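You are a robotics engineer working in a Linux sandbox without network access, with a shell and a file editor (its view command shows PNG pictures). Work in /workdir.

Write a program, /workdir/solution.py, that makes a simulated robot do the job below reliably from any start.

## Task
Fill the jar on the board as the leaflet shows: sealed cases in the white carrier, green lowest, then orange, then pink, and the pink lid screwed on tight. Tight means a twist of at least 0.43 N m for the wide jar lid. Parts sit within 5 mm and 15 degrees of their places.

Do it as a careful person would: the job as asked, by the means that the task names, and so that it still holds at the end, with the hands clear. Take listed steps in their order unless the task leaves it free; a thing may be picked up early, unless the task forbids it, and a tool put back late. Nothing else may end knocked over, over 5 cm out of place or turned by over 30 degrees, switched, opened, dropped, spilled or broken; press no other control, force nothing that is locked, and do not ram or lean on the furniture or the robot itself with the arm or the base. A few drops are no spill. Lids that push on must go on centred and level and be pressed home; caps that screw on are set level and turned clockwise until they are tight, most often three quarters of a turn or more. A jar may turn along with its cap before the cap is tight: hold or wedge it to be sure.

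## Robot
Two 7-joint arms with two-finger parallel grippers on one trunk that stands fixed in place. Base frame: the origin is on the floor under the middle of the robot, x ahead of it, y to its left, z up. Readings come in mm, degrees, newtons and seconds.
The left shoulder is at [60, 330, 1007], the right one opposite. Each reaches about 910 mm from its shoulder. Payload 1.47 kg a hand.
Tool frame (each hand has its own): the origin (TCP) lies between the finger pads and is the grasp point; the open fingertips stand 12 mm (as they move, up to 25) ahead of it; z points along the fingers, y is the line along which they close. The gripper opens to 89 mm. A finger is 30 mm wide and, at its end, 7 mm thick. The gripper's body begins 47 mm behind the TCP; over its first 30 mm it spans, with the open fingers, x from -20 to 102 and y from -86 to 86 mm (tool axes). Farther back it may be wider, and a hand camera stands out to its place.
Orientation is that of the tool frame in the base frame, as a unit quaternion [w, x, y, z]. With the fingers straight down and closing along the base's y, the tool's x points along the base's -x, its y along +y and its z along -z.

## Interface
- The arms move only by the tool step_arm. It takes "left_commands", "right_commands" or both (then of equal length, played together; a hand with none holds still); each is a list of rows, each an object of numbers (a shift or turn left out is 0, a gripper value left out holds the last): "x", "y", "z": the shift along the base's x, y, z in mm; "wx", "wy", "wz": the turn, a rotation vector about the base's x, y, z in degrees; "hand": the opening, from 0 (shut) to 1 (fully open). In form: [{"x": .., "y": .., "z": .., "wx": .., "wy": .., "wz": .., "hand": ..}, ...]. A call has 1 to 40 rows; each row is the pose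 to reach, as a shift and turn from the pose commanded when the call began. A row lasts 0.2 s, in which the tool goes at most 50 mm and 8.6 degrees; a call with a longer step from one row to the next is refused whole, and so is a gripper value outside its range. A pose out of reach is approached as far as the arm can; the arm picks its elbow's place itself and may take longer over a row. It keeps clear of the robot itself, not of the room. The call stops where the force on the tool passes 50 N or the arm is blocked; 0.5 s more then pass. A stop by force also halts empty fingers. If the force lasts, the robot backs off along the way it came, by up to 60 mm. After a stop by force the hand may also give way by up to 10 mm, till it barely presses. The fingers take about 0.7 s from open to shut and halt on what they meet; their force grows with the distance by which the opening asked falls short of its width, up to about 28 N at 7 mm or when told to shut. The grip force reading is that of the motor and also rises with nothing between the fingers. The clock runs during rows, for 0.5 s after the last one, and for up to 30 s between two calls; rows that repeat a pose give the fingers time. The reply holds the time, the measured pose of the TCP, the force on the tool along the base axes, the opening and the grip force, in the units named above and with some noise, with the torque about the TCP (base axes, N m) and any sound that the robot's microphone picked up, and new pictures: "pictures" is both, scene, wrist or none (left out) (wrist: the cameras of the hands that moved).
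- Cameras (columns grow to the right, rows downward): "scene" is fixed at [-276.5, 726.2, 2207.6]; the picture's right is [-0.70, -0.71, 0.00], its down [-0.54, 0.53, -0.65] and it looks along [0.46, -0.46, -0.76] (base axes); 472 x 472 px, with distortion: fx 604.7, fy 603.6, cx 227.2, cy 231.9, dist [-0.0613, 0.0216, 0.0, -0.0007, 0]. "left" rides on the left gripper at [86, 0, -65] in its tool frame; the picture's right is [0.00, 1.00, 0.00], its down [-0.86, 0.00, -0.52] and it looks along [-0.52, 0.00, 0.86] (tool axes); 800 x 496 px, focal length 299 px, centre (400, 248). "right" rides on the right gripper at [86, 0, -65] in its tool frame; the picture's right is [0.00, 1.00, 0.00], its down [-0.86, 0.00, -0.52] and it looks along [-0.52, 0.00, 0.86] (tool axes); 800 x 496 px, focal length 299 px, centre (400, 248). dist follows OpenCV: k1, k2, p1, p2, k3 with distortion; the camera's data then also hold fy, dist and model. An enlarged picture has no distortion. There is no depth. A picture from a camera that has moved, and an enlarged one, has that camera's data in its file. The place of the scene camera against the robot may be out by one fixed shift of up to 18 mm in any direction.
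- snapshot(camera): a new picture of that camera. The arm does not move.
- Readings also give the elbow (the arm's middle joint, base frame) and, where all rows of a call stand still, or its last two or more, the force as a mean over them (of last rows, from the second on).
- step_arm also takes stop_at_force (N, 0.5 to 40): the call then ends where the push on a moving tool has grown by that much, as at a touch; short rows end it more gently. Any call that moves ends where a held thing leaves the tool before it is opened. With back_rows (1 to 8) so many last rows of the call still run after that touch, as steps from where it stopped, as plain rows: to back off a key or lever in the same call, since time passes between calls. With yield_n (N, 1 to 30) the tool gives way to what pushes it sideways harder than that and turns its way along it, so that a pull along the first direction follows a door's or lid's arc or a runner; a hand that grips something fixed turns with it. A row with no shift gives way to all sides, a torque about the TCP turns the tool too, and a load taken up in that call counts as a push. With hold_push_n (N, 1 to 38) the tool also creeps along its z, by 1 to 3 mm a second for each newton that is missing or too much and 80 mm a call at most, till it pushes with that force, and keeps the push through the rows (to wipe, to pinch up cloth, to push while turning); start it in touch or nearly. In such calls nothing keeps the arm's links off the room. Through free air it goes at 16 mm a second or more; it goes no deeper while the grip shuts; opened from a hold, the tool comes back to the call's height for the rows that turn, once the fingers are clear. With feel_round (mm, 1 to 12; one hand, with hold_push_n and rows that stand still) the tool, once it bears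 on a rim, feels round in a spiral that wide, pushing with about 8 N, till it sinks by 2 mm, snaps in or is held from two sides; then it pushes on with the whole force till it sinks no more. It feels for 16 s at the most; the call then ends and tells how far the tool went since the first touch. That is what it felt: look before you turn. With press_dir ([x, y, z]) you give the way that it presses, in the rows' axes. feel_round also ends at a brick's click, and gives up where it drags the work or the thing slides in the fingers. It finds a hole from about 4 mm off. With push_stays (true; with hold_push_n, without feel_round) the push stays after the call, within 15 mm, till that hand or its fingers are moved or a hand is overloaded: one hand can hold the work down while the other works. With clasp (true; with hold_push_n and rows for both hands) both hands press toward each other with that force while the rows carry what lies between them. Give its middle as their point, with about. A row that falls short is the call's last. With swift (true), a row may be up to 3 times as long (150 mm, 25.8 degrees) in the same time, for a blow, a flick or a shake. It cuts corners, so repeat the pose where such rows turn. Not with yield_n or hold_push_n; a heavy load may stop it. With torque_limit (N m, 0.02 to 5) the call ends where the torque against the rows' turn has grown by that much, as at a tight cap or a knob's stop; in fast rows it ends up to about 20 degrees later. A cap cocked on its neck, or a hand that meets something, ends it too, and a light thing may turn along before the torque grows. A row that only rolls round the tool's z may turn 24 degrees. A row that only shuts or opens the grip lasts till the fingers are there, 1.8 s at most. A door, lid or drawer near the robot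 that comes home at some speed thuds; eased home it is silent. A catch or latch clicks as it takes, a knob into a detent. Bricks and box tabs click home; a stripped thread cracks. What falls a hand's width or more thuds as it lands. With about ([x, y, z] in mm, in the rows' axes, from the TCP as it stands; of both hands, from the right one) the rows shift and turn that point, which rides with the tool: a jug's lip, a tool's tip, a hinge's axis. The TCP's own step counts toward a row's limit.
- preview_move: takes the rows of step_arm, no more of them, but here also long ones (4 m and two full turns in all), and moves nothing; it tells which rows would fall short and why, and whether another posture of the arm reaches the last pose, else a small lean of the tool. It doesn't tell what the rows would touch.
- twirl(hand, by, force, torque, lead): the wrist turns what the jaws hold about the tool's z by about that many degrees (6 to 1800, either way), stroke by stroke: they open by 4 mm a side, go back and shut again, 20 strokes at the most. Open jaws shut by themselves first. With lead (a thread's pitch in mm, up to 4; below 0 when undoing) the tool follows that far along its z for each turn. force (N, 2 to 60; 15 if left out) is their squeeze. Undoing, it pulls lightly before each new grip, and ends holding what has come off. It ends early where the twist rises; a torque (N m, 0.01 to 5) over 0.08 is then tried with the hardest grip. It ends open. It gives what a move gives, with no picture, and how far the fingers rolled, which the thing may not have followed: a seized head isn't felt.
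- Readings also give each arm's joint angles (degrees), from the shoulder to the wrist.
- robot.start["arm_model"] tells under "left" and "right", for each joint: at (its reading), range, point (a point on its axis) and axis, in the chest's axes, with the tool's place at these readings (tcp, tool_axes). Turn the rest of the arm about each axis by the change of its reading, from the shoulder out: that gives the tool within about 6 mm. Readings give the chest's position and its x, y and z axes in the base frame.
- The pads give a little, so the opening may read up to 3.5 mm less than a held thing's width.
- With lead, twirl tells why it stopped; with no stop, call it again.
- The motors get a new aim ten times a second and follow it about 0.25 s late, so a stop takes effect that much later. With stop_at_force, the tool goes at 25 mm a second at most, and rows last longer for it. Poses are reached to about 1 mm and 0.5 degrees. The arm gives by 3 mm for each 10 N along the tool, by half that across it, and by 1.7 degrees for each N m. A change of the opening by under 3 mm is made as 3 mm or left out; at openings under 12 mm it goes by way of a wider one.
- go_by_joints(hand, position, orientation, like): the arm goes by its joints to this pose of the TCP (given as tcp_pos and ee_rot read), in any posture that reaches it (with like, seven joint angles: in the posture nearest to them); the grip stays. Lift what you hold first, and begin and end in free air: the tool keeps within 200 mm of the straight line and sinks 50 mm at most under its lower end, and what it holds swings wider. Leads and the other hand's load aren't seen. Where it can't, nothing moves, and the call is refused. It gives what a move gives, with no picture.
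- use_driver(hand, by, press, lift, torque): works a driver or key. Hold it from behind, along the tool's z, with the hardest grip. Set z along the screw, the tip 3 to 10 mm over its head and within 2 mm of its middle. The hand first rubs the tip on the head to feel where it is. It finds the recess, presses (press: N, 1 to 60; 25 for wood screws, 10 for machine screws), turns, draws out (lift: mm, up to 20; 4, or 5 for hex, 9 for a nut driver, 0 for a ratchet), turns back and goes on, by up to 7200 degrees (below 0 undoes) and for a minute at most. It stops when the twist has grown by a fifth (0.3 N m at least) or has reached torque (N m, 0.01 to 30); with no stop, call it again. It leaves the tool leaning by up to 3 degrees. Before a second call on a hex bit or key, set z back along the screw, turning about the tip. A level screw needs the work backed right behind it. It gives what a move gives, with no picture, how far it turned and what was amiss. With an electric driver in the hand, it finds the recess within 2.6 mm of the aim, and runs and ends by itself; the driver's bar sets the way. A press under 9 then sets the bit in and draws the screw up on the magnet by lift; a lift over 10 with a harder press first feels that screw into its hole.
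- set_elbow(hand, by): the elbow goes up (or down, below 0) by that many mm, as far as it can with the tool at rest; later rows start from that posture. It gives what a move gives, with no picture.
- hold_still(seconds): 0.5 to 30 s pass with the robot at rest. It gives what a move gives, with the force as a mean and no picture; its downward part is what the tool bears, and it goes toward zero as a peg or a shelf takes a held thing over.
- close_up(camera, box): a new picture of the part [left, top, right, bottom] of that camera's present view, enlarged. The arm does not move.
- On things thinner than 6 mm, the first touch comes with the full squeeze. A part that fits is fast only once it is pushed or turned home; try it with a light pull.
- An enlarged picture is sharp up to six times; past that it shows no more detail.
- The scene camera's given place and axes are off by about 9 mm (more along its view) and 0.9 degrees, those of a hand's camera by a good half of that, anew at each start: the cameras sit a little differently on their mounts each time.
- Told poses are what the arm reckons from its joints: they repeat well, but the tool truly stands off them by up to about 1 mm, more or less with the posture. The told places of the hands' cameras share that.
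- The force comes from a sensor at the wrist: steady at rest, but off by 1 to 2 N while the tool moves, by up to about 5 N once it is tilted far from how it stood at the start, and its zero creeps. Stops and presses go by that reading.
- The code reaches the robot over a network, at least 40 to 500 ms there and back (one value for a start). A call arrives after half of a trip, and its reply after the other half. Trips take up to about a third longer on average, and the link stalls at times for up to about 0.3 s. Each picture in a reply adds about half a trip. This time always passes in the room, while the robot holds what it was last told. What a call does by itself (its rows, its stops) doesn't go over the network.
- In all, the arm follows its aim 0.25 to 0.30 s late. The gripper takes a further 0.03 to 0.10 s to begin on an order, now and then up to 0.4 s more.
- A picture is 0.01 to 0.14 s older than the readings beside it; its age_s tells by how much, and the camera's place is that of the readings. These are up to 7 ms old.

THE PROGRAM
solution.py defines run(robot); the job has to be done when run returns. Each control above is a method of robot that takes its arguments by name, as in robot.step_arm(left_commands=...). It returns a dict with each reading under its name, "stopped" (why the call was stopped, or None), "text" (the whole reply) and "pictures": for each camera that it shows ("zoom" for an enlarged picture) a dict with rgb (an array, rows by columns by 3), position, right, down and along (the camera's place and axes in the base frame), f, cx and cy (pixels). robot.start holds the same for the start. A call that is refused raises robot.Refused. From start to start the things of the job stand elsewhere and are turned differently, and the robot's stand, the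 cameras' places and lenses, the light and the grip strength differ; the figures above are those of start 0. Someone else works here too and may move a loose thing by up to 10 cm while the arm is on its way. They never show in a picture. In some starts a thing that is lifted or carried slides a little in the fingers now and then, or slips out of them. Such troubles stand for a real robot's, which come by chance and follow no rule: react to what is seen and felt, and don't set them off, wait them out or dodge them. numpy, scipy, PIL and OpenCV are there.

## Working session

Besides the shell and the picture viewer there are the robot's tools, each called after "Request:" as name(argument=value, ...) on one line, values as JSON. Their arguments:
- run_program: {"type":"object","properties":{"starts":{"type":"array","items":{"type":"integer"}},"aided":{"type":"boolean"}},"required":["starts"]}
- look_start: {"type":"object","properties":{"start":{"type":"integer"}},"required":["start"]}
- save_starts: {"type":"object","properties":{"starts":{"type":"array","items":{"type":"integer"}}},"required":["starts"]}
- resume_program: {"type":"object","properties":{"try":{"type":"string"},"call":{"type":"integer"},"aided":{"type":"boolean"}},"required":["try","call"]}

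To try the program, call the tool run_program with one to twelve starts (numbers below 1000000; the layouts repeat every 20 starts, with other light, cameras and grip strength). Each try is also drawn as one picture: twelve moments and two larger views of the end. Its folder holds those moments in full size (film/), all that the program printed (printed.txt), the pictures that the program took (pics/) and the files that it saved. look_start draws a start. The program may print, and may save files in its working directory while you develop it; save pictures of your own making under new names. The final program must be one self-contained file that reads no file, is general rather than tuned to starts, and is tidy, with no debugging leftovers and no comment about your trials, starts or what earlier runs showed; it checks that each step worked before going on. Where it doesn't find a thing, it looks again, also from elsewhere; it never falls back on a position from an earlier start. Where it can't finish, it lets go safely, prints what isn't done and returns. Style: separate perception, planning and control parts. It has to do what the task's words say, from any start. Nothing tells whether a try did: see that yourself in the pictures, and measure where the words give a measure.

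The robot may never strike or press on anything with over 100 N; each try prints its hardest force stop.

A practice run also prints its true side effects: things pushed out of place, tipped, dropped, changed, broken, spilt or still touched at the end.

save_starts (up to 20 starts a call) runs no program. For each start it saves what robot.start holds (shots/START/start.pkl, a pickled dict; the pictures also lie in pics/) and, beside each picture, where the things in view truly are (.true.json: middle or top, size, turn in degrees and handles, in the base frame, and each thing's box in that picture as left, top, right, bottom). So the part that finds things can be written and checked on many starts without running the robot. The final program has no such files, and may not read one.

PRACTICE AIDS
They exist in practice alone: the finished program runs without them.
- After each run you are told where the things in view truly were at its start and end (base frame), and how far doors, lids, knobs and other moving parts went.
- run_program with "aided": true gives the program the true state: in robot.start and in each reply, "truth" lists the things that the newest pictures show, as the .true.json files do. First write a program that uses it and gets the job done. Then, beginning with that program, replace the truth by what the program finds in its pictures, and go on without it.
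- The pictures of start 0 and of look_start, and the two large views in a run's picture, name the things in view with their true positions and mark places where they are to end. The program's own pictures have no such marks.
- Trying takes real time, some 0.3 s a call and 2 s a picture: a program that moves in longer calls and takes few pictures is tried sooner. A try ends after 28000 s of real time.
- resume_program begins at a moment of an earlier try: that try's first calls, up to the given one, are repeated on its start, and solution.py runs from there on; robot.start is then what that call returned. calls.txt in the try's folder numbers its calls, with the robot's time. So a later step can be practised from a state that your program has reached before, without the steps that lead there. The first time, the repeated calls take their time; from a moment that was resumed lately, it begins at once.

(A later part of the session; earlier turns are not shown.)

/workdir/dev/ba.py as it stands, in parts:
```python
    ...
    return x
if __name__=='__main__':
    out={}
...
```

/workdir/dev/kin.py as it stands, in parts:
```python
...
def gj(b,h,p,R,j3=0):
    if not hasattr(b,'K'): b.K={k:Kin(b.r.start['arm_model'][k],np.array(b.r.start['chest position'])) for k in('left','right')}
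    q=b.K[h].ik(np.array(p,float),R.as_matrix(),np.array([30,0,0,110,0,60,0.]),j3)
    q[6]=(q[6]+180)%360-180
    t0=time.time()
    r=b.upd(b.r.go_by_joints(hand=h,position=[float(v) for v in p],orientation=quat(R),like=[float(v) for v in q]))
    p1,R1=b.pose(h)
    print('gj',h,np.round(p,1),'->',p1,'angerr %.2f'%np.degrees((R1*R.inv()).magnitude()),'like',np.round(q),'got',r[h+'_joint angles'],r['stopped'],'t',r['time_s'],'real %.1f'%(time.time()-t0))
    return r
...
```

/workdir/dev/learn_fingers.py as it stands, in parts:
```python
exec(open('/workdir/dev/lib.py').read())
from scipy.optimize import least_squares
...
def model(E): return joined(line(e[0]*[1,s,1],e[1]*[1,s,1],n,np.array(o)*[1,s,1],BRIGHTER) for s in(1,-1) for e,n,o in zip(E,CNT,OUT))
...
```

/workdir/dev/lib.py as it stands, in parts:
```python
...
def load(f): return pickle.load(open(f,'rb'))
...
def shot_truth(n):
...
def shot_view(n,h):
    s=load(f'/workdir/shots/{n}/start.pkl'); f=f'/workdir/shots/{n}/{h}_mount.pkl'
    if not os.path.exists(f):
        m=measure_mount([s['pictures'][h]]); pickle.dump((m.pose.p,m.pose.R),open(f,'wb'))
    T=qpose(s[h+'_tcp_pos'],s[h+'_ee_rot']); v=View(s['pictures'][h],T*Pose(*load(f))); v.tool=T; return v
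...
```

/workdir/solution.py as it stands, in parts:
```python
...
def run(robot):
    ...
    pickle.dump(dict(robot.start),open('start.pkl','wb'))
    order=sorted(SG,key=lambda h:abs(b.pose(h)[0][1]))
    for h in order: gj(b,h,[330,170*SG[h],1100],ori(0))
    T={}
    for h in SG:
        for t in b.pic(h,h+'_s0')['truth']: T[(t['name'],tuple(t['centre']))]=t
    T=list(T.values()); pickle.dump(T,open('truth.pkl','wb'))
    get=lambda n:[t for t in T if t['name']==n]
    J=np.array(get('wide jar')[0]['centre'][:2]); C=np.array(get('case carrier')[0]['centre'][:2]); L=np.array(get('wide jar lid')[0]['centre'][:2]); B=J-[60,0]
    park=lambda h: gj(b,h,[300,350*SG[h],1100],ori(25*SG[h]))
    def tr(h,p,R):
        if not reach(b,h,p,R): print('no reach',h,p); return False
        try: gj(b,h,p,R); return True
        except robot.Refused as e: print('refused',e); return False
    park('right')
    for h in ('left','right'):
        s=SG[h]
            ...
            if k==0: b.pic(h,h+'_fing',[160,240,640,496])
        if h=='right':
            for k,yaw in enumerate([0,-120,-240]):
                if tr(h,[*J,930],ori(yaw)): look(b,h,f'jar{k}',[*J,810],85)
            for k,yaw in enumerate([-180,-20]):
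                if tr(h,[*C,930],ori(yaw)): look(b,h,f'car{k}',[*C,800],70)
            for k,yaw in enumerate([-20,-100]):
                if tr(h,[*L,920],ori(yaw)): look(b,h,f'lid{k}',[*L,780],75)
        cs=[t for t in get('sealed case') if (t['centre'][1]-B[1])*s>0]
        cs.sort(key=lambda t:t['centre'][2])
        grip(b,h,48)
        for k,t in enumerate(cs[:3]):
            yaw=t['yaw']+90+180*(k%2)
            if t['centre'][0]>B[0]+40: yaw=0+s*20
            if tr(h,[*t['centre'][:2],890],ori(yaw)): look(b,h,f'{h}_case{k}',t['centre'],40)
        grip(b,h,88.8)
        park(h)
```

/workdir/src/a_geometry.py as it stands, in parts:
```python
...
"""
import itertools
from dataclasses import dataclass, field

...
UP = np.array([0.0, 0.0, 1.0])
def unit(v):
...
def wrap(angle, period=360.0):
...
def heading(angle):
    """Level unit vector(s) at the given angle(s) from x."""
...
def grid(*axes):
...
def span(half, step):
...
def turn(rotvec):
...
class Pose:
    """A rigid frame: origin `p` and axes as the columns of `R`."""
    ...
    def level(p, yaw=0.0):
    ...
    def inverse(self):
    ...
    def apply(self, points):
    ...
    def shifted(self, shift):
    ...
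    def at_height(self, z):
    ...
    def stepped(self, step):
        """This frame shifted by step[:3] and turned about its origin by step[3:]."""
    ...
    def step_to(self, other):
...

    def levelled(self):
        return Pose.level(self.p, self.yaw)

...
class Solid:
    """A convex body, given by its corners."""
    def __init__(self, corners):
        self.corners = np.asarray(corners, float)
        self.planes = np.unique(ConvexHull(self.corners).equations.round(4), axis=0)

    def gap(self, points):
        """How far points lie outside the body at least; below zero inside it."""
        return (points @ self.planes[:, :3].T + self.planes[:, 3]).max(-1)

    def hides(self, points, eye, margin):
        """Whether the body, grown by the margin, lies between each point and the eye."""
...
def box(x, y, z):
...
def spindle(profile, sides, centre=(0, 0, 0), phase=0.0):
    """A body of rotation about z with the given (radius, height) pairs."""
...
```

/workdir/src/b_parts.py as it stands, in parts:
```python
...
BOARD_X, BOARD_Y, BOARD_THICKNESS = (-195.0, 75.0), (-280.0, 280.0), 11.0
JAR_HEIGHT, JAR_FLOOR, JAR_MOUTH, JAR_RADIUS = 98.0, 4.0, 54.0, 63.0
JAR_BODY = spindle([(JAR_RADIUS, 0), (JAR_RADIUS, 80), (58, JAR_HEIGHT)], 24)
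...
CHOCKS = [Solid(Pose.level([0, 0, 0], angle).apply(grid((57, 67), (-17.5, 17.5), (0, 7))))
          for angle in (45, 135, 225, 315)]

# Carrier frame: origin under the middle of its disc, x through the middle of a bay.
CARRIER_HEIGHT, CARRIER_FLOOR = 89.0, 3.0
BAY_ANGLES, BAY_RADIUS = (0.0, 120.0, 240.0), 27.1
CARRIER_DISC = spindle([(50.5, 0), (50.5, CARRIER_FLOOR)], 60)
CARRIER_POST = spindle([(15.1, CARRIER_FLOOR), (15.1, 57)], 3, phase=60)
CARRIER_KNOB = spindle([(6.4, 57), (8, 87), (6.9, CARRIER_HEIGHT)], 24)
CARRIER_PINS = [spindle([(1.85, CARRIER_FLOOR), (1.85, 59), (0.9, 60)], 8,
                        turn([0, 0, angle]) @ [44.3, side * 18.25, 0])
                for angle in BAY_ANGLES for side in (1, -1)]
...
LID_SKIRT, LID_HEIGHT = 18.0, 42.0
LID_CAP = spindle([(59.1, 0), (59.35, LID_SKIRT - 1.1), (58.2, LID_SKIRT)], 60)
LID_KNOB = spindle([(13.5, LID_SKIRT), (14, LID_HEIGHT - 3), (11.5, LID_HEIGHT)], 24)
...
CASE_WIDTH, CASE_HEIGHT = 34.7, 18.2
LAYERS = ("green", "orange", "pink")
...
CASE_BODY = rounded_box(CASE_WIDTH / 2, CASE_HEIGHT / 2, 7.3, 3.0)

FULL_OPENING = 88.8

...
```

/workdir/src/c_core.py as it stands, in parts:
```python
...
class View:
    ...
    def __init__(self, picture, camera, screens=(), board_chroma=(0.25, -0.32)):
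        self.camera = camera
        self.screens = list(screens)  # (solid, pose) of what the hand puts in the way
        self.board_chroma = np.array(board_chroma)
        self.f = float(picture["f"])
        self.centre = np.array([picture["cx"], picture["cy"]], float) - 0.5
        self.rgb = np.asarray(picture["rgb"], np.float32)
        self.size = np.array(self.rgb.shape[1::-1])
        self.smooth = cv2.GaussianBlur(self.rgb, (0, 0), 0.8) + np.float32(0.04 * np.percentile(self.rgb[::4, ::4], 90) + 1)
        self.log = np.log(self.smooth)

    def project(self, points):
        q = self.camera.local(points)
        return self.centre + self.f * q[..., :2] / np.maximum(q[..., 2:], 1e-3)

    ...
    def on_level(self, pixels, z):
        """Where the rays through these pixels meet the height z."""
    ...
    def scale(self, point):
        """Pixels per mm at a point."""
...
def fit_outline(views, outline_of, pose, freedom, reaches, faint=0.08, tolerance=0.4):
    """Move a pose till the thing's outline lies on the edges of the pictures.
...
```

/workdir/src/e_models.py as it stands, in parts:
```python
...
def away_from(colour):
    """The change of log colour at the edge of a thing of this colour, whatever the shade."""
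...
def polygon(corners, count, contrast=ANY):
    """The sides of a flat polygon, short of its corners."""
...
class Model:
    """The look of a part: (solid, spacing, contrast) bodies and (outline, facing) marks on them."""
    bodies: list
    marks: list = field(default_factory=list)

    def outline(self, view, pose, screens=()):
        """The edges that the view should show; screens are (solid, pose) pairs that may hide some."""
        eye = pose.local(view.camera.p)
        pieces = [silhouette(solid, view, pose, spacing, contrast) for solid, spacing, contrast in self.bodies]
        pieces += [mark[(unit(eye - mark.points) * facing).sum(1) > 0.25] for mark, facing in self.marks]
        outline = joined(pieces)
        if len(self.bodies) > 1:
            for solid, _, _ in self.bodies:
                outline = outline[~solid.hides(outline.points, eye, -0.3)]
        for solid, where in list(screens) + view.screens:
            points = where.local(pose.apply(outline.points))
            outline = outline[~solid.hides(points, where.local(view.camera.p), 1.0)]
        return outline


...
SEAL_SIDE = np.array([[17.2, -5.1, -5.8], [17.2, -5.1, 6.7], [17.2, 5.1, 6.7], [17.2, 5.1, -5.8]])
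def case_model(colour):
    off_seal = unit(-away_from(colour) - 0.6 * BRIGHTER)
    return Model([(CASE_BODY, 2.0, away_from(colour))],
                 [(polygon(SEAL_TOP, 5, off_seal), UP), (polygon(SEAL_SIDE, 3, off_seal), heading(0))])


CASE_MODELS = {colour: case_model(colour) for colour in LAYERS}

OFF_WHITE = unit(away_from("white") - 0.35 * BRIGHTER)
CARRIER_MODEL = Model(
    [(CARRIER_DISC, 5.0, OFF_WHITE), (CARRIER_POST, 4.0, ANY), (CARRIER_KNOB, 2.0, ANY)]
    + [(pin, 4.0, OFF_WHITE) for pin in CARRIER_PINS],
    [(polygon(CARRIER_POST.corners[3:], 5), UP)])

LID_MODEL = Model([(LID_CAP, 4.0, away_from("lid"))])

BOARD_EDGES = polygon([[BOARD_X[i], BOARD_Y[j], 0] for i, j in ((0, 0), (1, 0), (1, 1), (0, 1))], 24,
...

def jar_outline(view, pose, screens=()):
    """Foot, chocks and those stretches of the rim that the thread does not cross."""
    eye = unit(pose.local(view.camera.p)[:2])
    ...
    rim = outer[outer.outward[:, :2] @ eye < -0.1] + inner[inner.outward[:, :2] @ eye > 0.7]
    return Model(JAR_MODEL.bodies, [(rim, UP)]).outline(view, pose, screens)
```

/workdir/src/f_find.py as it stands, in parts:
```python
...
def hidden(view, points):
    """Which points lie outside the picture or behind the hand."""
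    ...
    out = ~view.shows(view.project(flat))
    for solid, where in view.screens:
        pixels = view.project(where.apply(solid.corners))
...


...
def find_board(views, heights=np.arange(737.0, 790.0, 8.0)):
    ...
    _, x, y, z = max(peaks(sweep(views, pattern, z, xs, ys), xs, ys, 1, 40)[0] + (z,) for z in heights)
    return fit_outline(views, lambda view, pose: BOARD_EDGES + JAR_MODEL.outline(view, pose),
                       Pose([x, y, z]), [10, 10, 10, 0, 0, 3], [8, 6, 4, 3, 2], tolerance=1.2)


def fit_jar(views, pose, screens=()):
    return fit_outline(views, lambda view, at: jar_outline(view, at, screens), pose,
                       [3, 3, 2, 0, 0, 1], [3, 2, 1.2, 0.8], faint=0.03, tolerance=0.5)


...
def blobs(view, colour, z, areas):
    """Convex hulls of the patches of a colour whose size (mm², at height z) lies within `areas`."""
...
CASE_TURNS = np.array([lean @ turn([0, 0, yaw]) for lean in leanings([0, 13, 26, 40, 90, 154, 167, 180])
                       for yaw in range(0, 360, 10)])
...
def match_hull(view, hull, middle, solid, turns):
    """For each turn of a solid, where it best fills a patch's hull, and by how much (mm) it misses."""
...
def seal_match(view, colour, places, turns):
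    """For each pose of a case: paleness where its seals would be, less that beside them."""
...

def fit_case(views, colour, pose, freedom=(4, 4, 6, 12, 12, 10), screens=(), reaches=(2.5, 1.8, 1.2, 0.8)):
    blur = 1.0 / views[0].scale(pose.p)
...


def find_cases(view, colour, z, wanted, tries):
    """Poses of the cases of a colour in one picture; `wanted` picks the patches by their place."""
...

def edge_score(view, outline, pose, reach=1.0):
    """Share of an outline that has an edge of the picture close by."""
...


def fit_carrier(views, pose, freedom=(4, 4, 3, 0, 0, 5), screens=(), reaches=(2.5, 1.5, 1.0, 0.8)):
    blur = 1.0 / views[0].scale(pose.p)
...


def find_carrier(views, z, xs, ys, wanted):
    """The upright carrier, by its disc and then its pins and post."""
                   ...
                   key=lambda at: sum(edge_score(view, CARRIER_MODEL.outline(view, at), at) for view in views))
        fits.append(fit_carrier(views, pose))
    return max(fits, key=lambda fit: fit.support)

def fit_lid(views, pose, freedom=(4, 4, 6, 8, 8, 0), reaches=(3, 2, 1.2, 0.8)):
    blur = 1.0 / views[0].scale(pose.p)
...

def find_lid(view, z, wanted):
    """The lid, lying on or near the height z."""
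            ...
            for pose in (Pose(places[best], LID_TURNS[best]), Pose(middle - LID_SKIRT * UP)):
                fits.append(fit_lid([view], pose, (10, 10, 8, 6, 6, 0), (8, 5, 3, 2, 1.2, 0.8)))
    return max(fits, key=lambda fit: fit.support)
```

View /tmp/a.png

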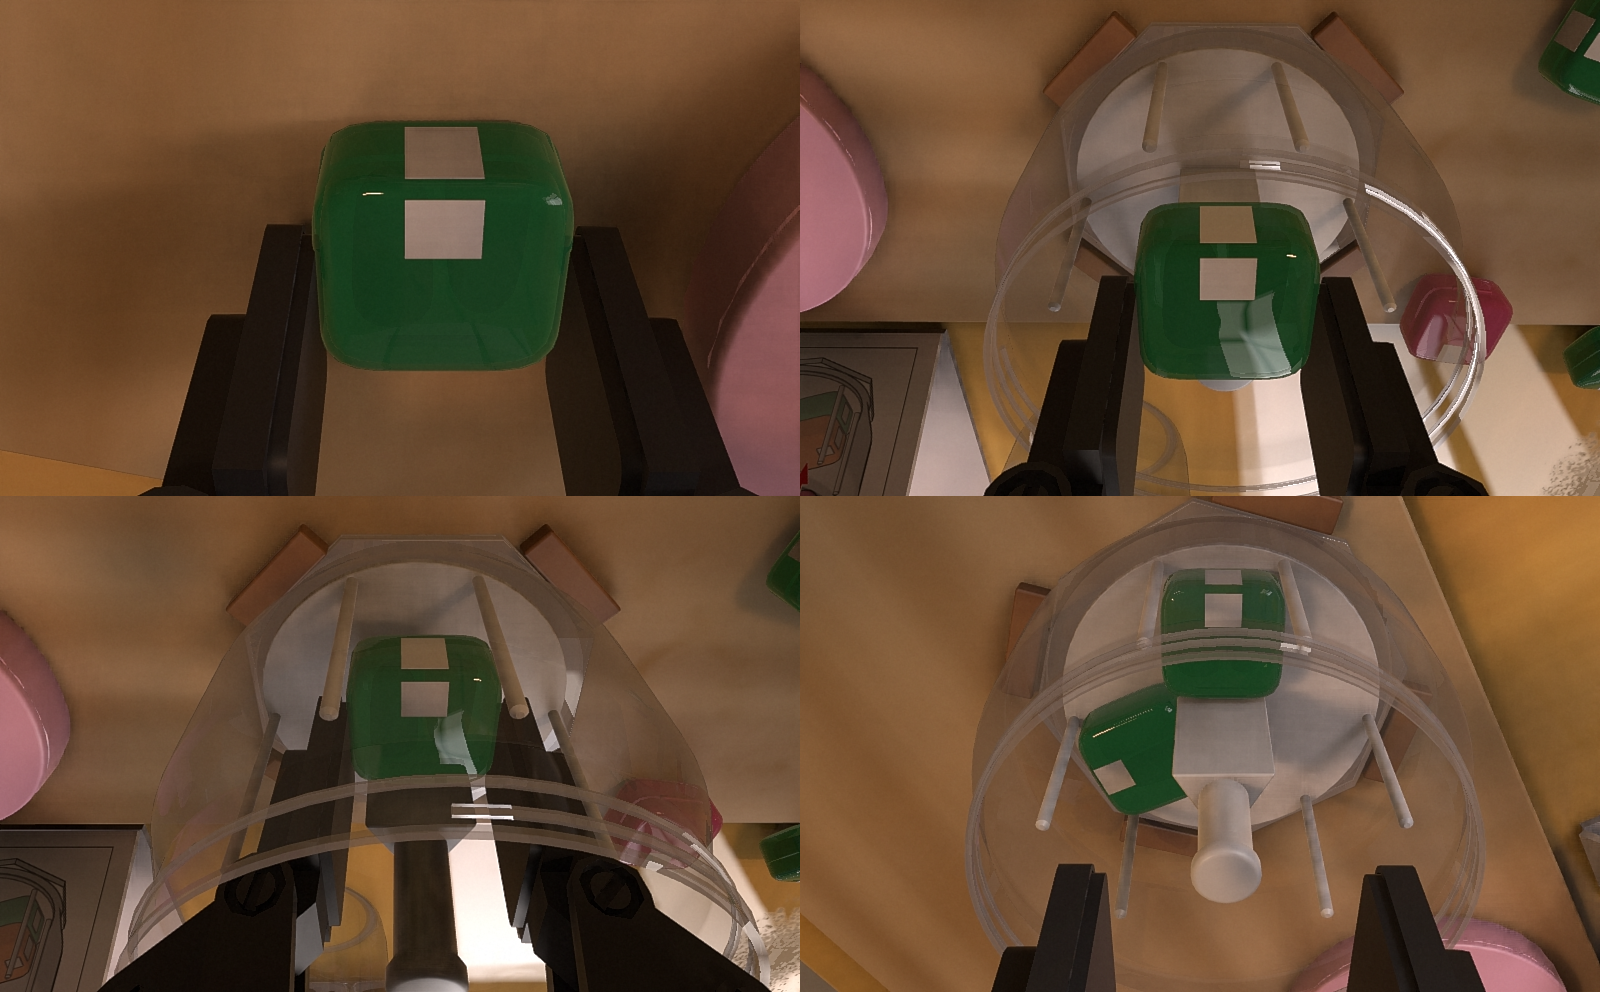

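```bash
cd /workdir; cp -r src /tmp/src_ctx2; python3 - <<'E'
import re
def sub(f,a,b,n=1):
    s=open(f).read(); assert s.count(a)>=1,(f,a); open(f,'w').write(s.replace(a,b) if n==0 else s.replace(a,b,n))
# ---- geometry
f='src/a_geometry.py'
sub(f,'import itertools\n','import copy\nimport itertools\n')
sub(f,'''    def levelled(self):
''','''    def way_to(self, other, count):
        """Evenly spaced frames on the straight way to another, which is the last of them."""
        step = self.step_to(other)
        return [self.stepped(step * (k + 1) / count) for k in range(count)]

    def near(self, other, mm, degrees):
        step = self.step_to(other)
        return np.linalg.norm(step[:3]) <= mm and np.linalg.norm(step[3:]) <= degrees

    def backed(self, distance):
        """This frame drawn back along its own z."""
        return self.shifted(-distance * self.R[:, 2])

    def levelled(self):
''')
sub(f,'''        self.planes = np.unique(ConvexHull(self.corners).equations.round(4), axis=0)
''','''        self.hull = ConvexHull(self.corners)
        self.planes = np.unique(self.hull.equations.round(4), axis=0)
        self.bounds = self.corners.min(0), self.corners.max(0)

    def wires(self, spacing=6.0):
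        """Points along the edges and across the faces."""
        pairs = {tuple(sorted(pair)) for face in self.hull.simplices for pair in itertools.combinations(face, 2)}
        points = np.concatenate([np.linspace(a, b, int(np.linalg.norm(b - a) / spacing) + 2)
                                 for a, b in self.corners[np.array(sorted(pairs))]])
        return points[np.unique(np.round(points * 2 / spacing), axis=0, return_index=True)[1]]
''')
sub(f,'''    def gap(self, points):
        """How far points lie outside the body at least; below zero inside it."""
        return (points @ self.planes[:, :3].T + self.planes[:, 3]).max(-1)
''','''    def touches(self, points, margin):
        """Whether any of the points lies in the body, grown by the margin."""
        points = points[np.all((points > self.bounds[0] - margin) & (points < self.bounds[1] + margin), axis=1)]
        return bool(np.any((points @ self.planes[:, :3].T + self.planes[:, 3]).max(1) < margin))
''')
# ---- parts
f='src/b_parts.py'
s=open(f).read()
s=s[:s.index('FULL_OPENING = 88.8')]
s=s.replace('''
# Carrier frame''','''BOARD_SLAB = box(BOARD_X, BOARD_Y, (-BOARD_THICKNESS, 0))
TABLE = box((-600, 600), (-900, 900), (-100, -BOARD_THICKNESS))

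# Carrier frame''')
s+='''
@dataclass(eq=False)
class Part:
    """What the hand has to know of a kind of part."""
    solids: list
    middle: float   # height of its middle in its own frame
    radius: float   # of a ball about that middle that holds all of it
    width: float    # between the fingers that hold it
    opening: float  # of the fingers on their way to it

    def __post_init__(self):
        self.wires = np.concatenate([solid.wires() for solid in self.solids])


CASE = Part([CASE_BODY], 0.0, 26.0, CASE_WIDTH, 45.0)
CARRIER = Part([CARRIER_DISC, CARRIER_POST, CARRIER_KNOB] + CARRIER_PINS, 35.0, 62.0, 15.7, 34.0)
LID = Part([LID_CAP, LID_KNOB], 14.0, 62.0, 27.5, 46.0)
PARTS = {"carrier": CARRIER, "lid": LID, **dict.fromkeys(LAYERS, CASE)}

# The leaflet shows the carrier with one bay toward the robot.
CARRIER_SEAT = Pose.level([0, 0, JAR_FLOOR], 180.0)


def case_seat(layer, bay):
    """The place of a case in the carrier's frame, with its seal outward."""
    angle = BAY_ANGLES[bay]
    return Pose.level(BAY_RADIUS * heading(angle) + (CARRIER_FLOOR + (layer + 0.5) * CASE_HEIGHT) * UP, angle)


# Tool frame: origin between the pads, x toward the camera, z along the fingers.
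FULL_OPENING = 88.8
DOWN = turn([0, 180, 0])
HAND_BODY = [box((-22, 22), (-52, 52), (-80, -47)), box((-60, 45), (-52, 52), (-250, -80)),
             box((72, 106), (-22, 22), (-100, -58)), box((20, 100), (-12, 12), (-125, -75))]


def fingertip(opening):
    """How far the fingertips stand ahead of the TCP."""
    return 25.0 - (opening / 2 - 10.0) ** 2 / 89.0


def finger_solids(opening):
    """Pad, back plate and links of both fingers."""
    inner, tip = opening / 2, fingertip(opening)
    pad = grid((-15.2, 15.2), (inner, inner + 7), (tip - 40, tip))
    plate = grid((-8, 8), (inner, inner + 14), (tip - 42, tip - 11))
    links = np.r_[grid((-8, 8), (inner, inner + 15.5), [tip - 41]), grid((-8, 8), (10, 59 + opening / 3), (-47, -77))]
    return [Solid(corners * [1, side, 1]) for side in (1, -1) for corners in (pad, plate, links)]
'''
s=s.replace('BAY_ANGLES, BAY_RADIUS = (0.0, 120.0, 240.0), 27.1','BAY_ANGLES, BAY_RADIUS = (0.0, 120.0, 240.0), 27.5')
open(f,'w').write(s)
# ---- view
f='src/c_core.py'
sub(f,'''    def project(self, points):
''','''    def within(self, frame):
        """The same view, with all places counted in another frame."""
        view, back = copy.copy(self), frame.inverse()
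        view.camera = back * self.camera
        view.screens = [(solid, back * where) for solid, where in self.screens]
        return view

    def behind(self, screens):
        """The same view, with more things that may be in the way."""
        view = copy.copy(self)
        view.screens = self.screens + list(screens)
        return view

    def project(self, points):
''')
sub(f,'# (solid, pose) of what the hand puts in the way','# (solid, pose) of what is in the way')
# ---- models
f='src/e_models.py'
sub(f,'''    marks: list = field(default_factory=list)

    def outline(self, view, pose, screens=()):
        """The edges that the view should show; screens are (solid, pose) pairs that may hide some."""
''','''    marks: list = field(default_factory=list)
    faint: float = 0.04

    def fit(self, views, pose, freedom, reaches=(2.5, 1.8, 1.2, 0.8)):
        blur = 1.0 / views[0].scale(pose.p)
        return fit_outline(views, self.outline, pose, freedom, reaches, self.faint, max(0.4, 0.65 * blur))

    def outline(self, view, pose):
        """The edges that the view should show."""
''')
sub(f,'for solid, where in list(screens) + view.screens:','for solid, where in view.screens:')
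sub(f,"(polygon(SEAL_SIDE, 3, off_seal), heading(0))])\n\n\nCASE_MODELS = {colour: case_model(colour) for colour in LAYERS}\n","(polygon(SEAL_SIDE, 3, off_seal), heading(0))], faint=0.06)\n\n")
sub(f,'''    [(polygon(CARRIER_POST.corners[3:], 5), UP)])

LID_MODEL = Model([(LID_CAP, 4.0, away_from("lid"))])
''','''    [(polygon(CARRIER_POST.corners[3:], 5), UP)], faint=0.025)
LID_MODEL = Model([(LID_CAP, 4.0, away_from("lid"))])
MODELS = {"carrier": CARRIER_MODEL, "lid": LID_MODEL, **{colour: case_model(colour) for colour in LAYERS}}
''')
sub(f,'def jar_outline(view, pose, screens=()):','def jar_outline(view, pose):')
sub(f,'.outline(view, pose, screens)','.outline(view, pose)')
# ---- finders
f='src/f_find.py'
sub(f,'''def fit_jar(views, pose, screens=()):
    return fit_outline(views, lambda view, at: jar_outline(view, at, screens), pose,
                       [3, 3, 2, 0, 0, 1], [3, 2, 1.2, 0.8], faint=0.03, tolerance=0.5)
''','''def fit_jar(views, pose, freedom=(3, 3, 2, 0, 0, 1)):
    return fit_outline(views, jar_outline, pose, freedom, [3, 2, 1.2, 0.8], faint=0.03, tolerance=0.5)
''')
s=open(f).read()
s=s[:s.index('def fit_case(')]+'''def find_cases(view, colour, z, wanted, turns=CASE_TURNS, tries=2):
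    """The cases of a colour in one picture; `wanted` picks the patches by their place."""
    found = []
    for hull, middle in blobs(view, colour, z, (450, 2300)):
        if not wanted(middle):
            continue
        places, miss = match_hull(view, hull, middle, CASE_BODY, turns)
        cost = miss - 1.5 * seal_match(view, colour, places, turns) + 0.15 * (1 - turns[:, 2, 2])
        fits = []
        for _ in range(tries):
            best = np.argmin(cost)
            fits.append(MODELS[colour].fit([view], Pose(places[best], turns[best]), (4, 4, 6, 12, 12, 10)))
            cost[(turns * turns[best]).sum((1, 2)) > 1 + 2 * np.cos(np.radians(20))] = np.inf
        found.append(max(fits, key=lambda fit: fit.support + 0.2 * sealed(view, colour, fit.pose)))
    return found


def sealed(view, colour, pose):
    return seal_match(view, colour, pose.p[None], pose.R[None])[0]


'''+s[s.index('def edge_score('):]
a=s.index('def fit_carrier('); b=s.index('def find_carrier(')
s=s[:a]+s[b:]
a=s.index('def fit_lid('); b=s.index('def find_lid(')
s=s[:a]+s[b:]
s=s.replace('fits.append(fit_carrier(views, pose))','fits.append(CARRIER_MODEL.fit(views, pose, (4, 4, 3, 0, 0, 5)))')
s=s.replace('fits.append(fit_lid([view], pose, (10, 10, 8, 6, 6, 0), (8, 5, 3, 2, 1.2, 0.8)))','fits.append(LID_MODEL.fit([view], pose, (10, 10, 8, 6, 6, 0), (8, 5, 3, 2, 1.2, 0.8)))')
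open(f,'w').write(s)
E
cat > src/g_scene.py <<'E'
# =====================================================================================
# Perception: what lies where
# =====================================================================================

SURE = 0.4  # the support from which a fit is believed
UPRIGHT_TURNS = CASE_TURNS[CASE_TURNS[:, 2, 2] > 0.5]


@dataclass(eq=False)
class Thing:
    kind: str  # "carrier", "lid" or the colour of a case
    pose: Pose

    @property
    def part(self):
        return PARTS[self.kind]

    @property
    def middle(self):
        return self.pose.apply(self.part.middle * UP)

    @property
    def solids(self):
        return [(solid, self.pose) for solid in self.part.solids]


class Scene:
    """The board, the things that lie about and those that are in the jar."""

    def __init__(self, board):
        self.board = board
        self.loose = []
        self.carrier = None  # once it is in the jar
        self.packed = {}     # (layer, bay) -> case
        self.margin = 35.0   # how far off the board things are looked for

    def missing(self, kind):
        """How many things of a kind have yet to go into the jar or onto it."""
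        if kind in LAYERS:
            return len(BAY_ANGLES) - sum(case.kind == kind for case in self.packed.values())
        return int(kind == "lid" or self.carrier is None)

    def lying(self, kind):
        return [thing for thing in self.loose if thing.kind == kind]

    def forget(self, thing):
        self.loose = [other for other in self.loose if other is not thing]

    def seat(self, layer, bay):
        return self.carrier.pose * case_seat(layer, bay)

    def off_board(self, points):
        """How far points lie outside the board's edges, seen from above."""
        local = self.board.local(points)[..., :2]
        return np.maximum([BOARD_X[0], BOARD_Y[0]] - local, local - [BOARD_X[1], BOARD_Y[1]]).max(-1)

    def rested(self, thing, eye):
        """The pose slid along the line of sight till the thing lies on the board or the table."""
        pose = thing.pose.levelled() if thing.pose.tilt < (5 if thing.kind == "lid" else 12) else thing.pose
        ray = (pose.p - eye) / (pose.p - eye)[2]
        for _ in range(2):
            points = pose.apply(thing.part.solids[0].corners)
            on_board = self.off_board(points) < (-6 if pose.tilt > 1 else -0.3 * thing.part.radius)
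            pose = pose.shifted(ray * (self.board.p[2] - BOARD_THICKNESS * ~on_board - points[:, 2]).max())
        return pose

    def spot(self, view, kind, within):
        """Fits of the loose things of a kind that a wide picture shows no farther off than `within`."""
        z, eye = self.board.p[2], view.camera.p

        def wanted(point):
            point = np.asarray(point)
            ring = point + 0.5 * PARTS[kind].radius * heading(np.arange(0, 360, 45.0))
            return (self.off_board(point) < self.margin and np.linalg.norm((point - eye)[:2]) < within
                    and not JAR_BODY.hides(self.board.local([point]), self.board.local(eye), 0)[0]
                    and not hidden(view, ring).any())

        if kind == "carrier":
            xs, ys = (np.arange(low - self.margin, high + self.margin, 3.0) + origin
                      for (low, high), origin in zip((BOARD_X, BOARD_Y), self.board.p))
            return [find_carrier([view], z, xs, ys, wanted)]
        if kind == "lid":
            return [find_lid(view, z, wanted)]
        close = view.scale(view.on_level(view.size / 2, z)) > 1.05
        return find_cases(view, kind, z + CASE_HEIGHT / 2, wanted, CASE_TURNS if close else UPRIGHT_TURNS)

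    def update(self, view, within=np.inf):
        """Take in a wide picture: what it shows replaces what was known of the same things."""
        for kind in filter(self.missing, PARTS):
            fits = sorted(self.spot(view, kind, within), key=lambda fit: -fit.support)
            seen = [Thing(kind, fit.pose) for fit in fits if fit.support > SURE]
            for thing in seen:
                thing.pose = self.rested(thing, view.camera.p)
            unseen = [old for old in self.lying(kind)
                      if all(np.linalg.norm(old.pose.p - new.pose.p) > old.part.radius for new in seen)]
            self.loose = [thing for thing in self.loose if thing.kind != kind] + (seen + unseen)[:self.missing(kind)]
E
cat > src/h_reach.py <<'E'
# =====================================================================================
# Planning: what an arm can reach
# =====================================================================================


class Chain:
    """The kinematics of one arm, with its elbow kept up."""

    SEED = np.array([30.0, 0, 0, 110, 0, 60, 0])
    SPARE = np.array([6.0, 6, 6, 6, 6, 6, 12])  # kept from the joints' limits

    def __init__(self, model, chest):
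        self.at = np.array(model["at"], float)
        self.range = np.array(model["range"], float)
        self.points = chest.apply(model["point"])
        self.axes = unit(model["axis"]) @ chest.R.T
        self.tool = chest * Pose(model["tcp"], Rotation.from_matrix(np.transpose(model["tool_axes"])).as_matrix())
        self.shoulder = self.points[1]
        self.stretch = np.linalg.norm(np.diff(self.points[[1, 3, 5]], axis=0), axis=1).sum() - 12

    def forward(self, joints):
        """The tool's pose, and a point on each joint's axis and that axis."""
        frame, points, axes = Pose(), [], []
        for point, axis, R in zip(self.points, self.axes, turn(self.axes * (joints - self.at)[:, None])):
            points.append(frame.apply(point))
            axes.append(frame.R @ axis)
            frame = frame * Pose(point - R @ point, R)
        return frame * self.tool, np.array(points), np.array(axes)

    def solve(self, pose):
        """Joint angles that reach a pose with something to spare, or None."""
        joints = self.SEED.copy()
        for _ in range(30):
            tool, points, axes = self.forward(joints)
            step = tool.step_to(pose)
            error = np.r_[step[:3] / 300, np.radians(step[3:]), -np.radians(joints[2])]
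            if np.abs(error).max() < 3e-4:
                joints[6] = wrap(joints[6])
                inside = np.all((joints > self.range[:, 0] + self.SPARE) & (joints < self.range[:, 1] - self.SPARE))
                return joints if inside and np.linalg.norm(points[5] - self.shoulder) < self.stretch else None
            jacobian = np.vstack([np.cross(axes, tool.p - points).T / 300, axes.T, np.eye(7)[2]])
            change = np.linalg.solve(jacobian.T @ jacobian + 1e-4 * np.eye(7), jacobian.T @ error)
            joints += np.degrees(change) * min(1.0, 0.4 / np.abs(change[:6]).max())
        return None

    def leaned_in(self, pose, pivot, most):
        """The pose, leaned about a pivot toward the shoulder no more than is needed to reach it, or None."""
        axis = unit(np.cross(UP, self.shoulder - pivot))
        for lean in np.arange(0, most + 1, 2.0):
            R = turn(lean * axis)
            leaned = Pose(pivot + R @ (pose.p - pivot), R @ pose.R)
            if self.solve(leaned) is not None:
                return leaned
        return None
E
cat > src/i_plan.py <<'E'
# =====================================================================================
# Planning: grips and moves
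# =====================================================================================

SIDES = {"left": 1, "right": -1}
STAND_OFF = 30.0      # from where the fingers go straight at a thing
HOVER = 165.0         # height of the TCP over the board in travel
RELEASE = 76.0        # lowest height of the TCP over a bay: below it the fingers' links meet the jar's rim
GRIP_INSET = 4.0      # the fingers hold a case this far behind its middle, to pass the carrier's pins

# The room behind the board belongs to the leaflet's stand and to stock (board frame).
KEEP_OUT = [Solid(np.r_[grid((84, 300), (-550, -120), [-11]), grid((180, 300), (-550, -120), [258])]),
            box((112, 300), (-120, 420), (-11, 125)),
            box((-600, 600), (-900, -540), (-11, 900))]


def grip_at(part, tip, camera_side, pitch=0.0):
    """The tool in a part's frame: fingertips at `tip`, pitched about the line along which they close."""
    R = turn([0, 0, camera_side + 180]) @ DOWN @ turn([0, pitch, 0])
    return Pose(tip, R).backed(fingertip(part.width))


def slant(tool):
    """The angle between the fingers and straight down."""
    return 180.0 - tool.tilt


# Grips with which a case can go into a bay, best first, and those that only serve to lay it better.
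BAY_GRIPS = [grip_at(CASE, [-GRIP_INSET, 0, CASE_HEIGHT / 2 - depth], side, pitch)
             for pitch in (0, 5, -5) for side in (0, 180) for depth in (10, 7)]
CASE_GRIPS = [grip_at(CASE, [0, 0, 0], side, pitch).backed(back)
              for back in (1, 4, 7) for side in range(0, 360, 90) for pitch in range(-180, 180, 15)]
CASE_SIDEWAYS = [turn(90 * heading(side)) for side in range(0, 360, 90)]
KNOB_GRIPS = {kind: [grip_at(PARTS[kind], height * UP, side) for side in range(0, 360, 15)]
              for kind, height in (("carrier", CARRIER_HEIGHT - 17), ("lid", LID_SKIRT + 7))}


@dataclass
class Move:
    """An arm takes a thing with a grip and brings it to a pose."""
    arm: str
    thing: Thing
    grip: Pose
    goal: Pose
    bay: int = None


@functools.lru_cache(maxsize=None)
def hand_wires(opening):
    return np.concatenate([solid.wires() for solid in finger_solids(opening)] + [solid.wires(10) for solid in HAND_BODY])


class Planner:
    def __init__(self, scene, chains):
        self.scene, self.chains = scene, chains
        self.columns = [(spindle([(65, -400), (65, 60)], 12), Pose(chain.shoulder)) for chain in chains.values()]

    def clear(self, tools, points, margin, but=None):
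        """Whether points that ride with the tool keep clear of everything in all these poses."""
        obstacles = [(solid, self.scene.board) for solid in [TABLE, BOARD_SLAB, JAR_BODY] + CHOCKS + KEEP_OUT]
        obstacles += self.columns + [pair for thing in self.scene.loose if thing is not but for pair in thing.solids]
        cloud = np.concatenate([tool.apply(points) for tool in tools])
        return not any(solid.touches(where.local(cloud), margin) for solid, where in obstacles)

    def hover(self, arm, part, grip, pose, most_lean=14):
        """The tool over a part's pose, high enough to carry the part over the jar."""
        board = self.scene.board.p[2]
        tool = pose * grip
        if part is not CASE or slant(tool) < 35:
            tool = Pose(tool.p, turn([0, 0, Pose(R=tool.R @ DOWN).yaw]) @ DOWN) if slant(tool) > 6 else tool
        lowest = (tool * grip.inverse()).apply(part.wires)[:, 2].min()
        tool = tool.at_height(max(board + HOVER, tool.p[2] - lowest + board + JAR_HEIGHT + 18))
        tip = tool.backed(-fingertip(part.width)).p
        tool = tool.shifted(((pose * grip).backed(-fingertip(part.width)).p - tip) * [1, 1, 0])
        return self.chains[arm].leaned_in(tool, (tool * grip.inverse()).p, most_lean)

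    def reaches(self, arm, tool, hover):
        """Whether the arm reaches both poses without unwinding its wrist between them."""
        if hover is None:
            return False
        low, high = self.chains[arm].solve(tool), self.chains[arm].solve(hover)
        return low is not None and abs(low[6] - high[6]) < 90

    def can_take(self, arm, thing, grip, pose, margin=2.5):
        """Whether the arm can take the thing from this pose with this grip, or leave it there."""
        tool, wires = pose * grip, hand_wires(thing.part.opening)
        stand_off = tool.backed(STAND_OFF)
        if slant(tool) > 62 or not self.clear(stand_off.way_to(tool, 3), wires, margin, but=thing):
            return False
        hover = self.hover(arm, thing.part, grip, pose)
        return (self.reaches(arm, tool, hover)
                and self.clear([hover] + hover.way_to(stand_off, 5), np.r_[wires, grip.local(thing.part.wires)],
                               margin, but=thing))

    def in_bay(self, grip, seat):
        """The tool when it lets a case go: at its seat, or as near as the jar's mouth allows."""
        tool = seat.shifted(0.7 * UP) * grip
        return tool.at_height(max(tool.p[2], self.scene.board.p[2] + RELEASE))

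    def can_fill(self, arm, grip, seat):
        return self.reaches(arm, self.in_bay(grip, seat), self.hover(arm, CASE, grip, seat, 6))

    def suits_bay(self, grip):
        """Whether a case that is held like this can go in without the fingers meeting the carrier."""
        tip = grip.backed(-fingertip(CASE_WIDTH)).p
        return slant(grip) < 8 and abs(tip[0] + GRIP_INSET + 0.5) < 3 and tip[2] < CASE_HEIGHT / 2 - 3.5

    def packing(self, cases, poses, bays, arms, layer):
        """A move that takes one of the cases from its pose straight into one of the bays, or None."""
        fills = functools.lru_cache(None)(lambda arm, grip, bay: self.can_fill(arm, grip, self.scene.seat(layer, bay)))
        for grips, margin in ((BAY_GRIPS[:4], 5.0), (BAY_GRIPS, 2.5)):
            for arm, grip, (case, pose) in itertools.product(arms, grips, zip(cases, poses)):
                open_bays = [bay for bay in bays if fills(arm, grip, bay)]
                if open_bays and self.can_take(arm, case, grip, pose, margin):
                    return Move(arm, case, grip, self.scene.seat(layer, open_bays[0]), open_bays[0])
        return None

    def free_spots(self, thing):
        """Places on the board with room round them for the thing, those in front of the jar first."""
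        room = thing.part.radius + 12
        spots = grid(np.arange(BOARD_X[0] + room, BOARD_X[1] - room, 20), span(BOARD_Y[1] - room - 10, 20), [0])
        disc = grid(span(room, 6), span(room, 6), [6])
        disc = disc[np.linalg.norm(disc[:, :2], axis=1) <= room]
        for spot in sorted(spots, key=lambda spot: np.linalg.norm(spot - [-140, 0, 0])):
            place = self.scene.board.apply(spot)
            if np.linalg.norm(spot) > JAR_RADIUS + 65 and self.clear([Pose(place)], disc, 3, but=thing):
                yield place

    def rests(self, arm, thing, grip, turns, spots=4):
        """Poses on free spots of the board in which the arm can leave the thing, turned by one of the turns."""
        for place in itertools.islice(self.free_spots(thing), spots):
            for R, yaw in itertools.product(turns, range(0, 360, 30)):
                pose = Pose(place, turn([0, 0, yaw]) @ R)
                pose = pose.shifted(-(thing.part.solids[0].corners @ R.T)[:, 2].min() * UP)
                if self.can_take(arm, thing, grip, pose):
                    yield pose

    def relaying(self, case, pose, bays, arms, layer):
        """A move that lays a case so that it can be packed, or on its side if it lies on its top, or None."""
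        upturned = pose.tilt > 125
        turns = CASE_SIDEWAYS if upturned else [np.eye(3)]
        worst = {grip: max(slant(pose * grip), min(slant(Pose(R=R) * grip) for R in turns)) for grip in CASE_GRIPS}
        for grip, arm in itertools.product(sorted(CASE_GRIPS, key=lambda grip: round(worst[grip] / 10)), arms):
            if worst[grip] < 62 and self.can_take(arm, case, grip, pose):
                onward = self.relaying if upturned else lambda *args: self.packing([args[0]], [args[1]], *args[2:])
                for rest in self.rests(arm, case, grip, turns):
                    if onward(case, rest, bays, arms, layer):
                        return Move(arm, case, grip, rest)
        return None

    def case_move(self, cases, layer, arms):
        bays = [bay for bay in range(len(BAY_ANGLES)) if (layer, bay) not in self.scene.packed]
        move = self.packing(cases, [case.pose for case in cases], bays, arms, layer)
        for case in cases:
            move = move or self.relaying(case, case.pose, bays, arms, layer)
        return move

    def knob_move(self, thing, goals, arms):
        """A move that brings the carrier or the lid by its knob to one of the goals, or None."""
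        for most_lean, arm in itertools.product((0, 6), arms):
            homeward = unit((self.chains[arm].shoulder - thing.pose.p) * [1, 1, 0])
            for grip in sorted(KNOB_GRIPS[thing.kind], key=lambda grip: -(thing.pose * grip).R[:, 0] @ homeward):
                if self.can_take(arm, thing, grip, thing.pose, 4.0):
                    for goal in sorted(goals, key=lambda goal: abs(wrap(goal.yaw - thing.pose.yaw))):
                        if self.reaches(arm, goal * grip, self.hover(arm, thing.part, grip, goal, most_lean)):
                            return Move(arm, thing, grip, goal)
        return None

    def route(self, arm, joints, goal, points):
        """Poses with their joint angles by which the arm gets to a goal through free air, or None."""
        chain = self.chains[arm]
        start, end = chain.forward(joints)[0], chain.solve(goal)
        if end is None:
            return None

        def free(a, b):
            return self.clear([chain.forward(a + (b - a) * t)[0] for t in np.linspace(0, 1, 25)[1:-1]], points, 5.0)

        if free(joints, end):
            return [(goal, end)]
        for back, rise in ((60, 40), (120, 100), (200, 200)):
            middle = chain.solve(goal.shifted((start.p - goal.p) / 2 + [-back, 0, rise]))
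            if middle is not None:
                for roll in ((joints[6] + end[6]) / 2, joints[6], end[6]):
                    via = np.r_[middle[:6], roll]
                    if free(joints, via) and free(via, end):
                        return [(chain.forward(via)[0], via), (goal, end)]
        return None
E
sed -i 's/^import itertools$/import functools\nimport itertools/' src/a_geometry.py
cat > dev/plantest.py <<'E'
exec(open('/workdir/dev/lib.py').read())
def layout(n):
    T=shot_truth(n); s=load(f'/workdir/shots/{n}/start.pkl')
    chest=Pose(s['chest position'],np.transpose(s['chest axes']))
    chains={h:Chain(s['arm_model'][h],chest) for h in SIDES}
    J=[t for t in T if t['name']=='wide jar'][0]['centre']
    sc=Scene(Pose([J[0],J[1],761.]))
    def pose_of(t,z):
        p=np.array([*t['centre'][:2],z]); l=sc.board.local(p)
        d=[BOARD_X[0]-l[0],l[0]-BOARD_X[1],BOARD_Y[0]-l[1],l[1]-BOARD_Y[1]]
        out=heading([180,0,-90,90][int(np.argmax(d))])
        return Pose(p,turn(t['tilt']*np.cross(UP,out))@turn([0,0,t['yaw']]))
    k=0
    for t in T:
        if t['name']=='sealed case': sc.loose.append(Thing(LAYERS[k%3],pose_of(t,t['centre'][2]))); k+=1
        if t['name']=='case carrier': sc.loose.append(Thing('carrier',pose_of(t,761)))
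        if t['name']=='wide jar lid': sc.loose.append(Thing('lid',pose_of(t,t['centre'][2]).backed(21)))
    return sc,chains
if __name__=='__main__':
  for n in map(int,sys.argv[1:]):
    sc,chains=layout(n); P=Planner(sc,chains); t0=time.time(); out=[]
    arms=['right','left']
    def note(m,tag):
        if m is None: out.append(tag+':NONE'); return
        h1=P.hover(m.arm,m.thing.part,m.grip,m.thing.pose); h2=P.hover(m.arm,m.thing.part,m.grip,m.goal)
        r=P.route(m.arm,chains[m.arm].solve(h1),h2,np.r_[hand_wires(m.thing.part.opening),m.grip.local(m.thing.part.wires)])
        g=BAY_GRIPS.index(m.grip) if m.grip in BAY_GRIPS else ('S%d'%slant(m.grip) if m.grip in CASE_GRIPS else '')
        out.append(f"{tag}:{m.arm[0]}{g}{'' if m.bay is None else 'b%d'%m.bay}"+('' if slant(h2)<1 else ' L%.0f'%slant(h2))+('' if r and len(r)==1 else ' VIA' if r else ' NOROUTE'))
    for c in sc.lying('carrier'):
        m=P.knob_move(c,[sc.board*CARRIER_SEAT*Pose.level([0,0,0],a) for a in BAY_ANGLES],arms); note(m,'car'); sc.forget(c)
    sc.carrier=Thing('carrier',sc.board*CARRIER_SEAT)
    for layer,col in enumerate(LAYERS):
        while sc.lying(col):
            m=P.case_move(sc.lying(col),layer,arms); note(m,col[0])
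            if m is None: 
                print('  fail',[(sc.board.local(c.pose.p),round(c.pose.tilt)) for c in sc.lying(col)]); 
                for c in sc.lying(col): sc.forget(c)
                break
            arms=sorted(arms,key=lambda a:a!=m.arm)
            if m.bay is None: m.thing.pose=m.goal
            else: sc.forget(m.thing); sc.packed[layer,m.bay]=m.thing
    for c in sc.lying('lid'):
        m=P.knob_move(c,[sc.board*Pose.level([0,0,84],a) for a in range(0,360,30)],arms); note(m,'lid')
    print(n,sc.board.p[:2],len(sc.packed),'%.1fs'%(time.time()-t0),' | '.join(out),flush=True)
E
(python3 dev/plantest.py 0 1 2 3 4 5 6 7 8 9 > /tmp/p1.txt 2>&1 &  python3 dev/plantest.py 10 11 12 13 14 15 16 17 18 19 > /tmp/p2.txt 2>&1; wait); cat /tmp/p1.txt /tmp/p2.txt
```

```text
  fail [(array([ 68., 111.,   9.]), 0)]
0 [637.  10.] 8 11.3s car:r | g:r2b0 | g:l0b1 | g:NONE | o:l0b0 | o:l0b1 | o:lS0 | o:l2b2 | p:l0b0 | p:l2b1 | p:l2b2 | lid:r
  fail [(array([ 91., 179.,   3.]), 22)]
  fail [(array([63., 97.,  9.]), 0)]
1 [587. -40.] 7 11.1s car:r | g:r0b0 | g:r0b1 | g:l0b2 | o:l0b0 | o:l0b1 | o:NONE | p:l0b0 | p:l1b1 | p:NONE | lid:r
  fail [(array([ 46., 103.,   9.]), 0), (array([ 84., 181.,   6.]), 27)]
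2 [437. -40.] 7 6.7s car:r | g:r0b0 | g:NONE | o:r0b0 | o:r2b1 | o:rS0 | o:r2b2 | p:r0b0 | p:r0b1 | p:l0b2 | lid:r
3 [487.  60.] 9 3.5s car:r | g:r0b0 | g:r0b1 | g:l0b2 | o:l0b0 | o:l0b1 | o:lS0 | o:l2b2 | p:l0b0 | p:l1b1 | p:r1b2 | lid:r
4 [487.  10.] 9 2.2s car:r | g:r0b0 | g:r0b1 | g:l2b2 | o:l0b0 | o:l0b1 | o:l0b2 | p:l0b0 | p:l0b1 | p:l1b2 | lid:l
  fail [(array([  41., -103.,    9.]), 0)]
5 [437.  60.] 8 6.5s car:r | g:r0b0 | g:l0b1 | g:rS45 L45 | g:l2b2 | o:l0b0 | o:l0b1 | o:lS29 | o:l2b2 | p:l0b0 | p:l0b1 | p:NONE | lid:l
6 [487.  10.] 9 5.1s car:r | g:r1b0 | g:l0b1 | g:lS29 | g:l2b2 | o:l0b0 | o:l0b1 | o:lS15 | o:l0b2 | p:l0b0 | p:l0b1 | p:lS0 | p:l2b2 | lid:l
  fail [(array([ 89., 158.,   4.]), 22)]
7 [487.  60.] 8 4.6s car:r | g:r3b0 | g:l0b1 | g:NONE | o:l0b0 | o:l0b1 | o:l0b2 | p:l0b0 | p:l0b1 | p:l0b2 | lid:l
  fail [(array([ 87., 191.,   5.]), 22)]
8 [437.  10.] 8 3.1s car:r | g:r0b0 | g:r0b1 | g:l2b2 | o:l0b0 | o:l0b1 | o:l3b2 | p:l0b0 | p:l0b1 | p:NONE | lid:l
  fail [(array([ 87., 109.,   5.]), 23)]
9 [437. -40.] 8 4.4s car:r | g:r0b0 | g:r10b1 L5 | g:NONE | o:r0b0 | o:r0b1 | o:r1b2 | p:r0b0 | p:r1b1 | p:lS30 | p:l0b2 | lid:l
  fail [(array([ 69., 110.,   9.]), 0)]
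10 [487.  10.] 8 4.6s car:r | g:r0b0 | g:r0b1 | g:l0b2 | o:l0b0 | o:l1b1 | o:rS15 | o:r2b2 | p:r0b0 | p:r2b1 | p:NONE | lid:r
  fail [(array([ 50., 106.,   9.]), 0)]
11 [687. -40.] 8 44.3s car:r L4 | g:r0b0 | g:r1b1 L2 | g:lS0 | g:r5b2 L5 | o:l0b0 L4 | o:lS0 | o:r5b1 L5 | o:NONE | p:r0b0 | p:r2b1 L2 | p:lS0 | p:r4b2 L5 | lid:r L2
12 [487.  10.] 9 4.7s car:r | g:r0b0 | g:r0b1 | g:rS15 | g:r2b2 | o:r0b0 | o:r0b1 | o:r2b2 | p:r0b0 | p:r0b1 | p:lS29 | p:l2b2 | lid:l
13 [537. -40.] 9 8.3s car:r | g:r0b0 | g:r0b1 | g:r1b2 | o:r0b0 | o:r0b1 | o:l2b2 | p:l2b0 | p:r0b1 | p:l3b2 | lid:r
  fail [(array([ 87., 200.,   5.]), 23)]
14 [437.  60.] 8 5.9s car:r | g:r0b0 | g:r2b1 | g:l0b2 | o:l0b0 | o:r5b1 L5 | o:rS30 | o:r0b2 | p:r0b0 | p:r1b1 | p:NONE | lid:r
  fail [(array([ 87., 125.,   4.]), 24)]
15 [637.  10.] 8 14.3s car:r | g:l0b0 | g:lS30 | g:l0b1 | g:NONE | o:l0b0 | o:r4b1 L5 | o:rS15 | o:l0b2 | p:l0b0 | p:l0b1 | p:l1b2 | lid:r
  fail [(array([ 43., 293.,   4.]), 24)]
16 [437. -40.] 8 5.1s car:r | g:r0b0 | g:r8b1 L5 | g:NONE | o:r0b0 | o:r0b1 | o:rS0 | o:r2b2 | p:r0b0 | p:r0b1 | p:r0b2 | lid:r
17 [487.  60.] 9 7.4s car:r | g:r0b0 | g:l0b1 | g:lS29 | g:l2b2 | o:l0b0 | o:l0b1 | o:l0b2 | p:l0b0 | p:l0b1 | p:l2b2 | lid:r
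  fail [(array([ 88., 176.,   4.]), 22)]
18 [487.  60.] 8 4.5s car:r | g:r0b0 | g:l0b1 | g:l1b2 | o:l0b0 | o:l0b1 | o:NONE | p:l0b0 | p:l0b1 | p:l1b2 | lid:l
19 [437. -90.] 9 2.7s car:r | g:r0b0 | g:r0b1 | g:r8b2 L5 | o:r0b0 | o:r2b1 | o:l3b2 | p:l0b0 | p:l2b2 | p:r0b1 | lid:r
```

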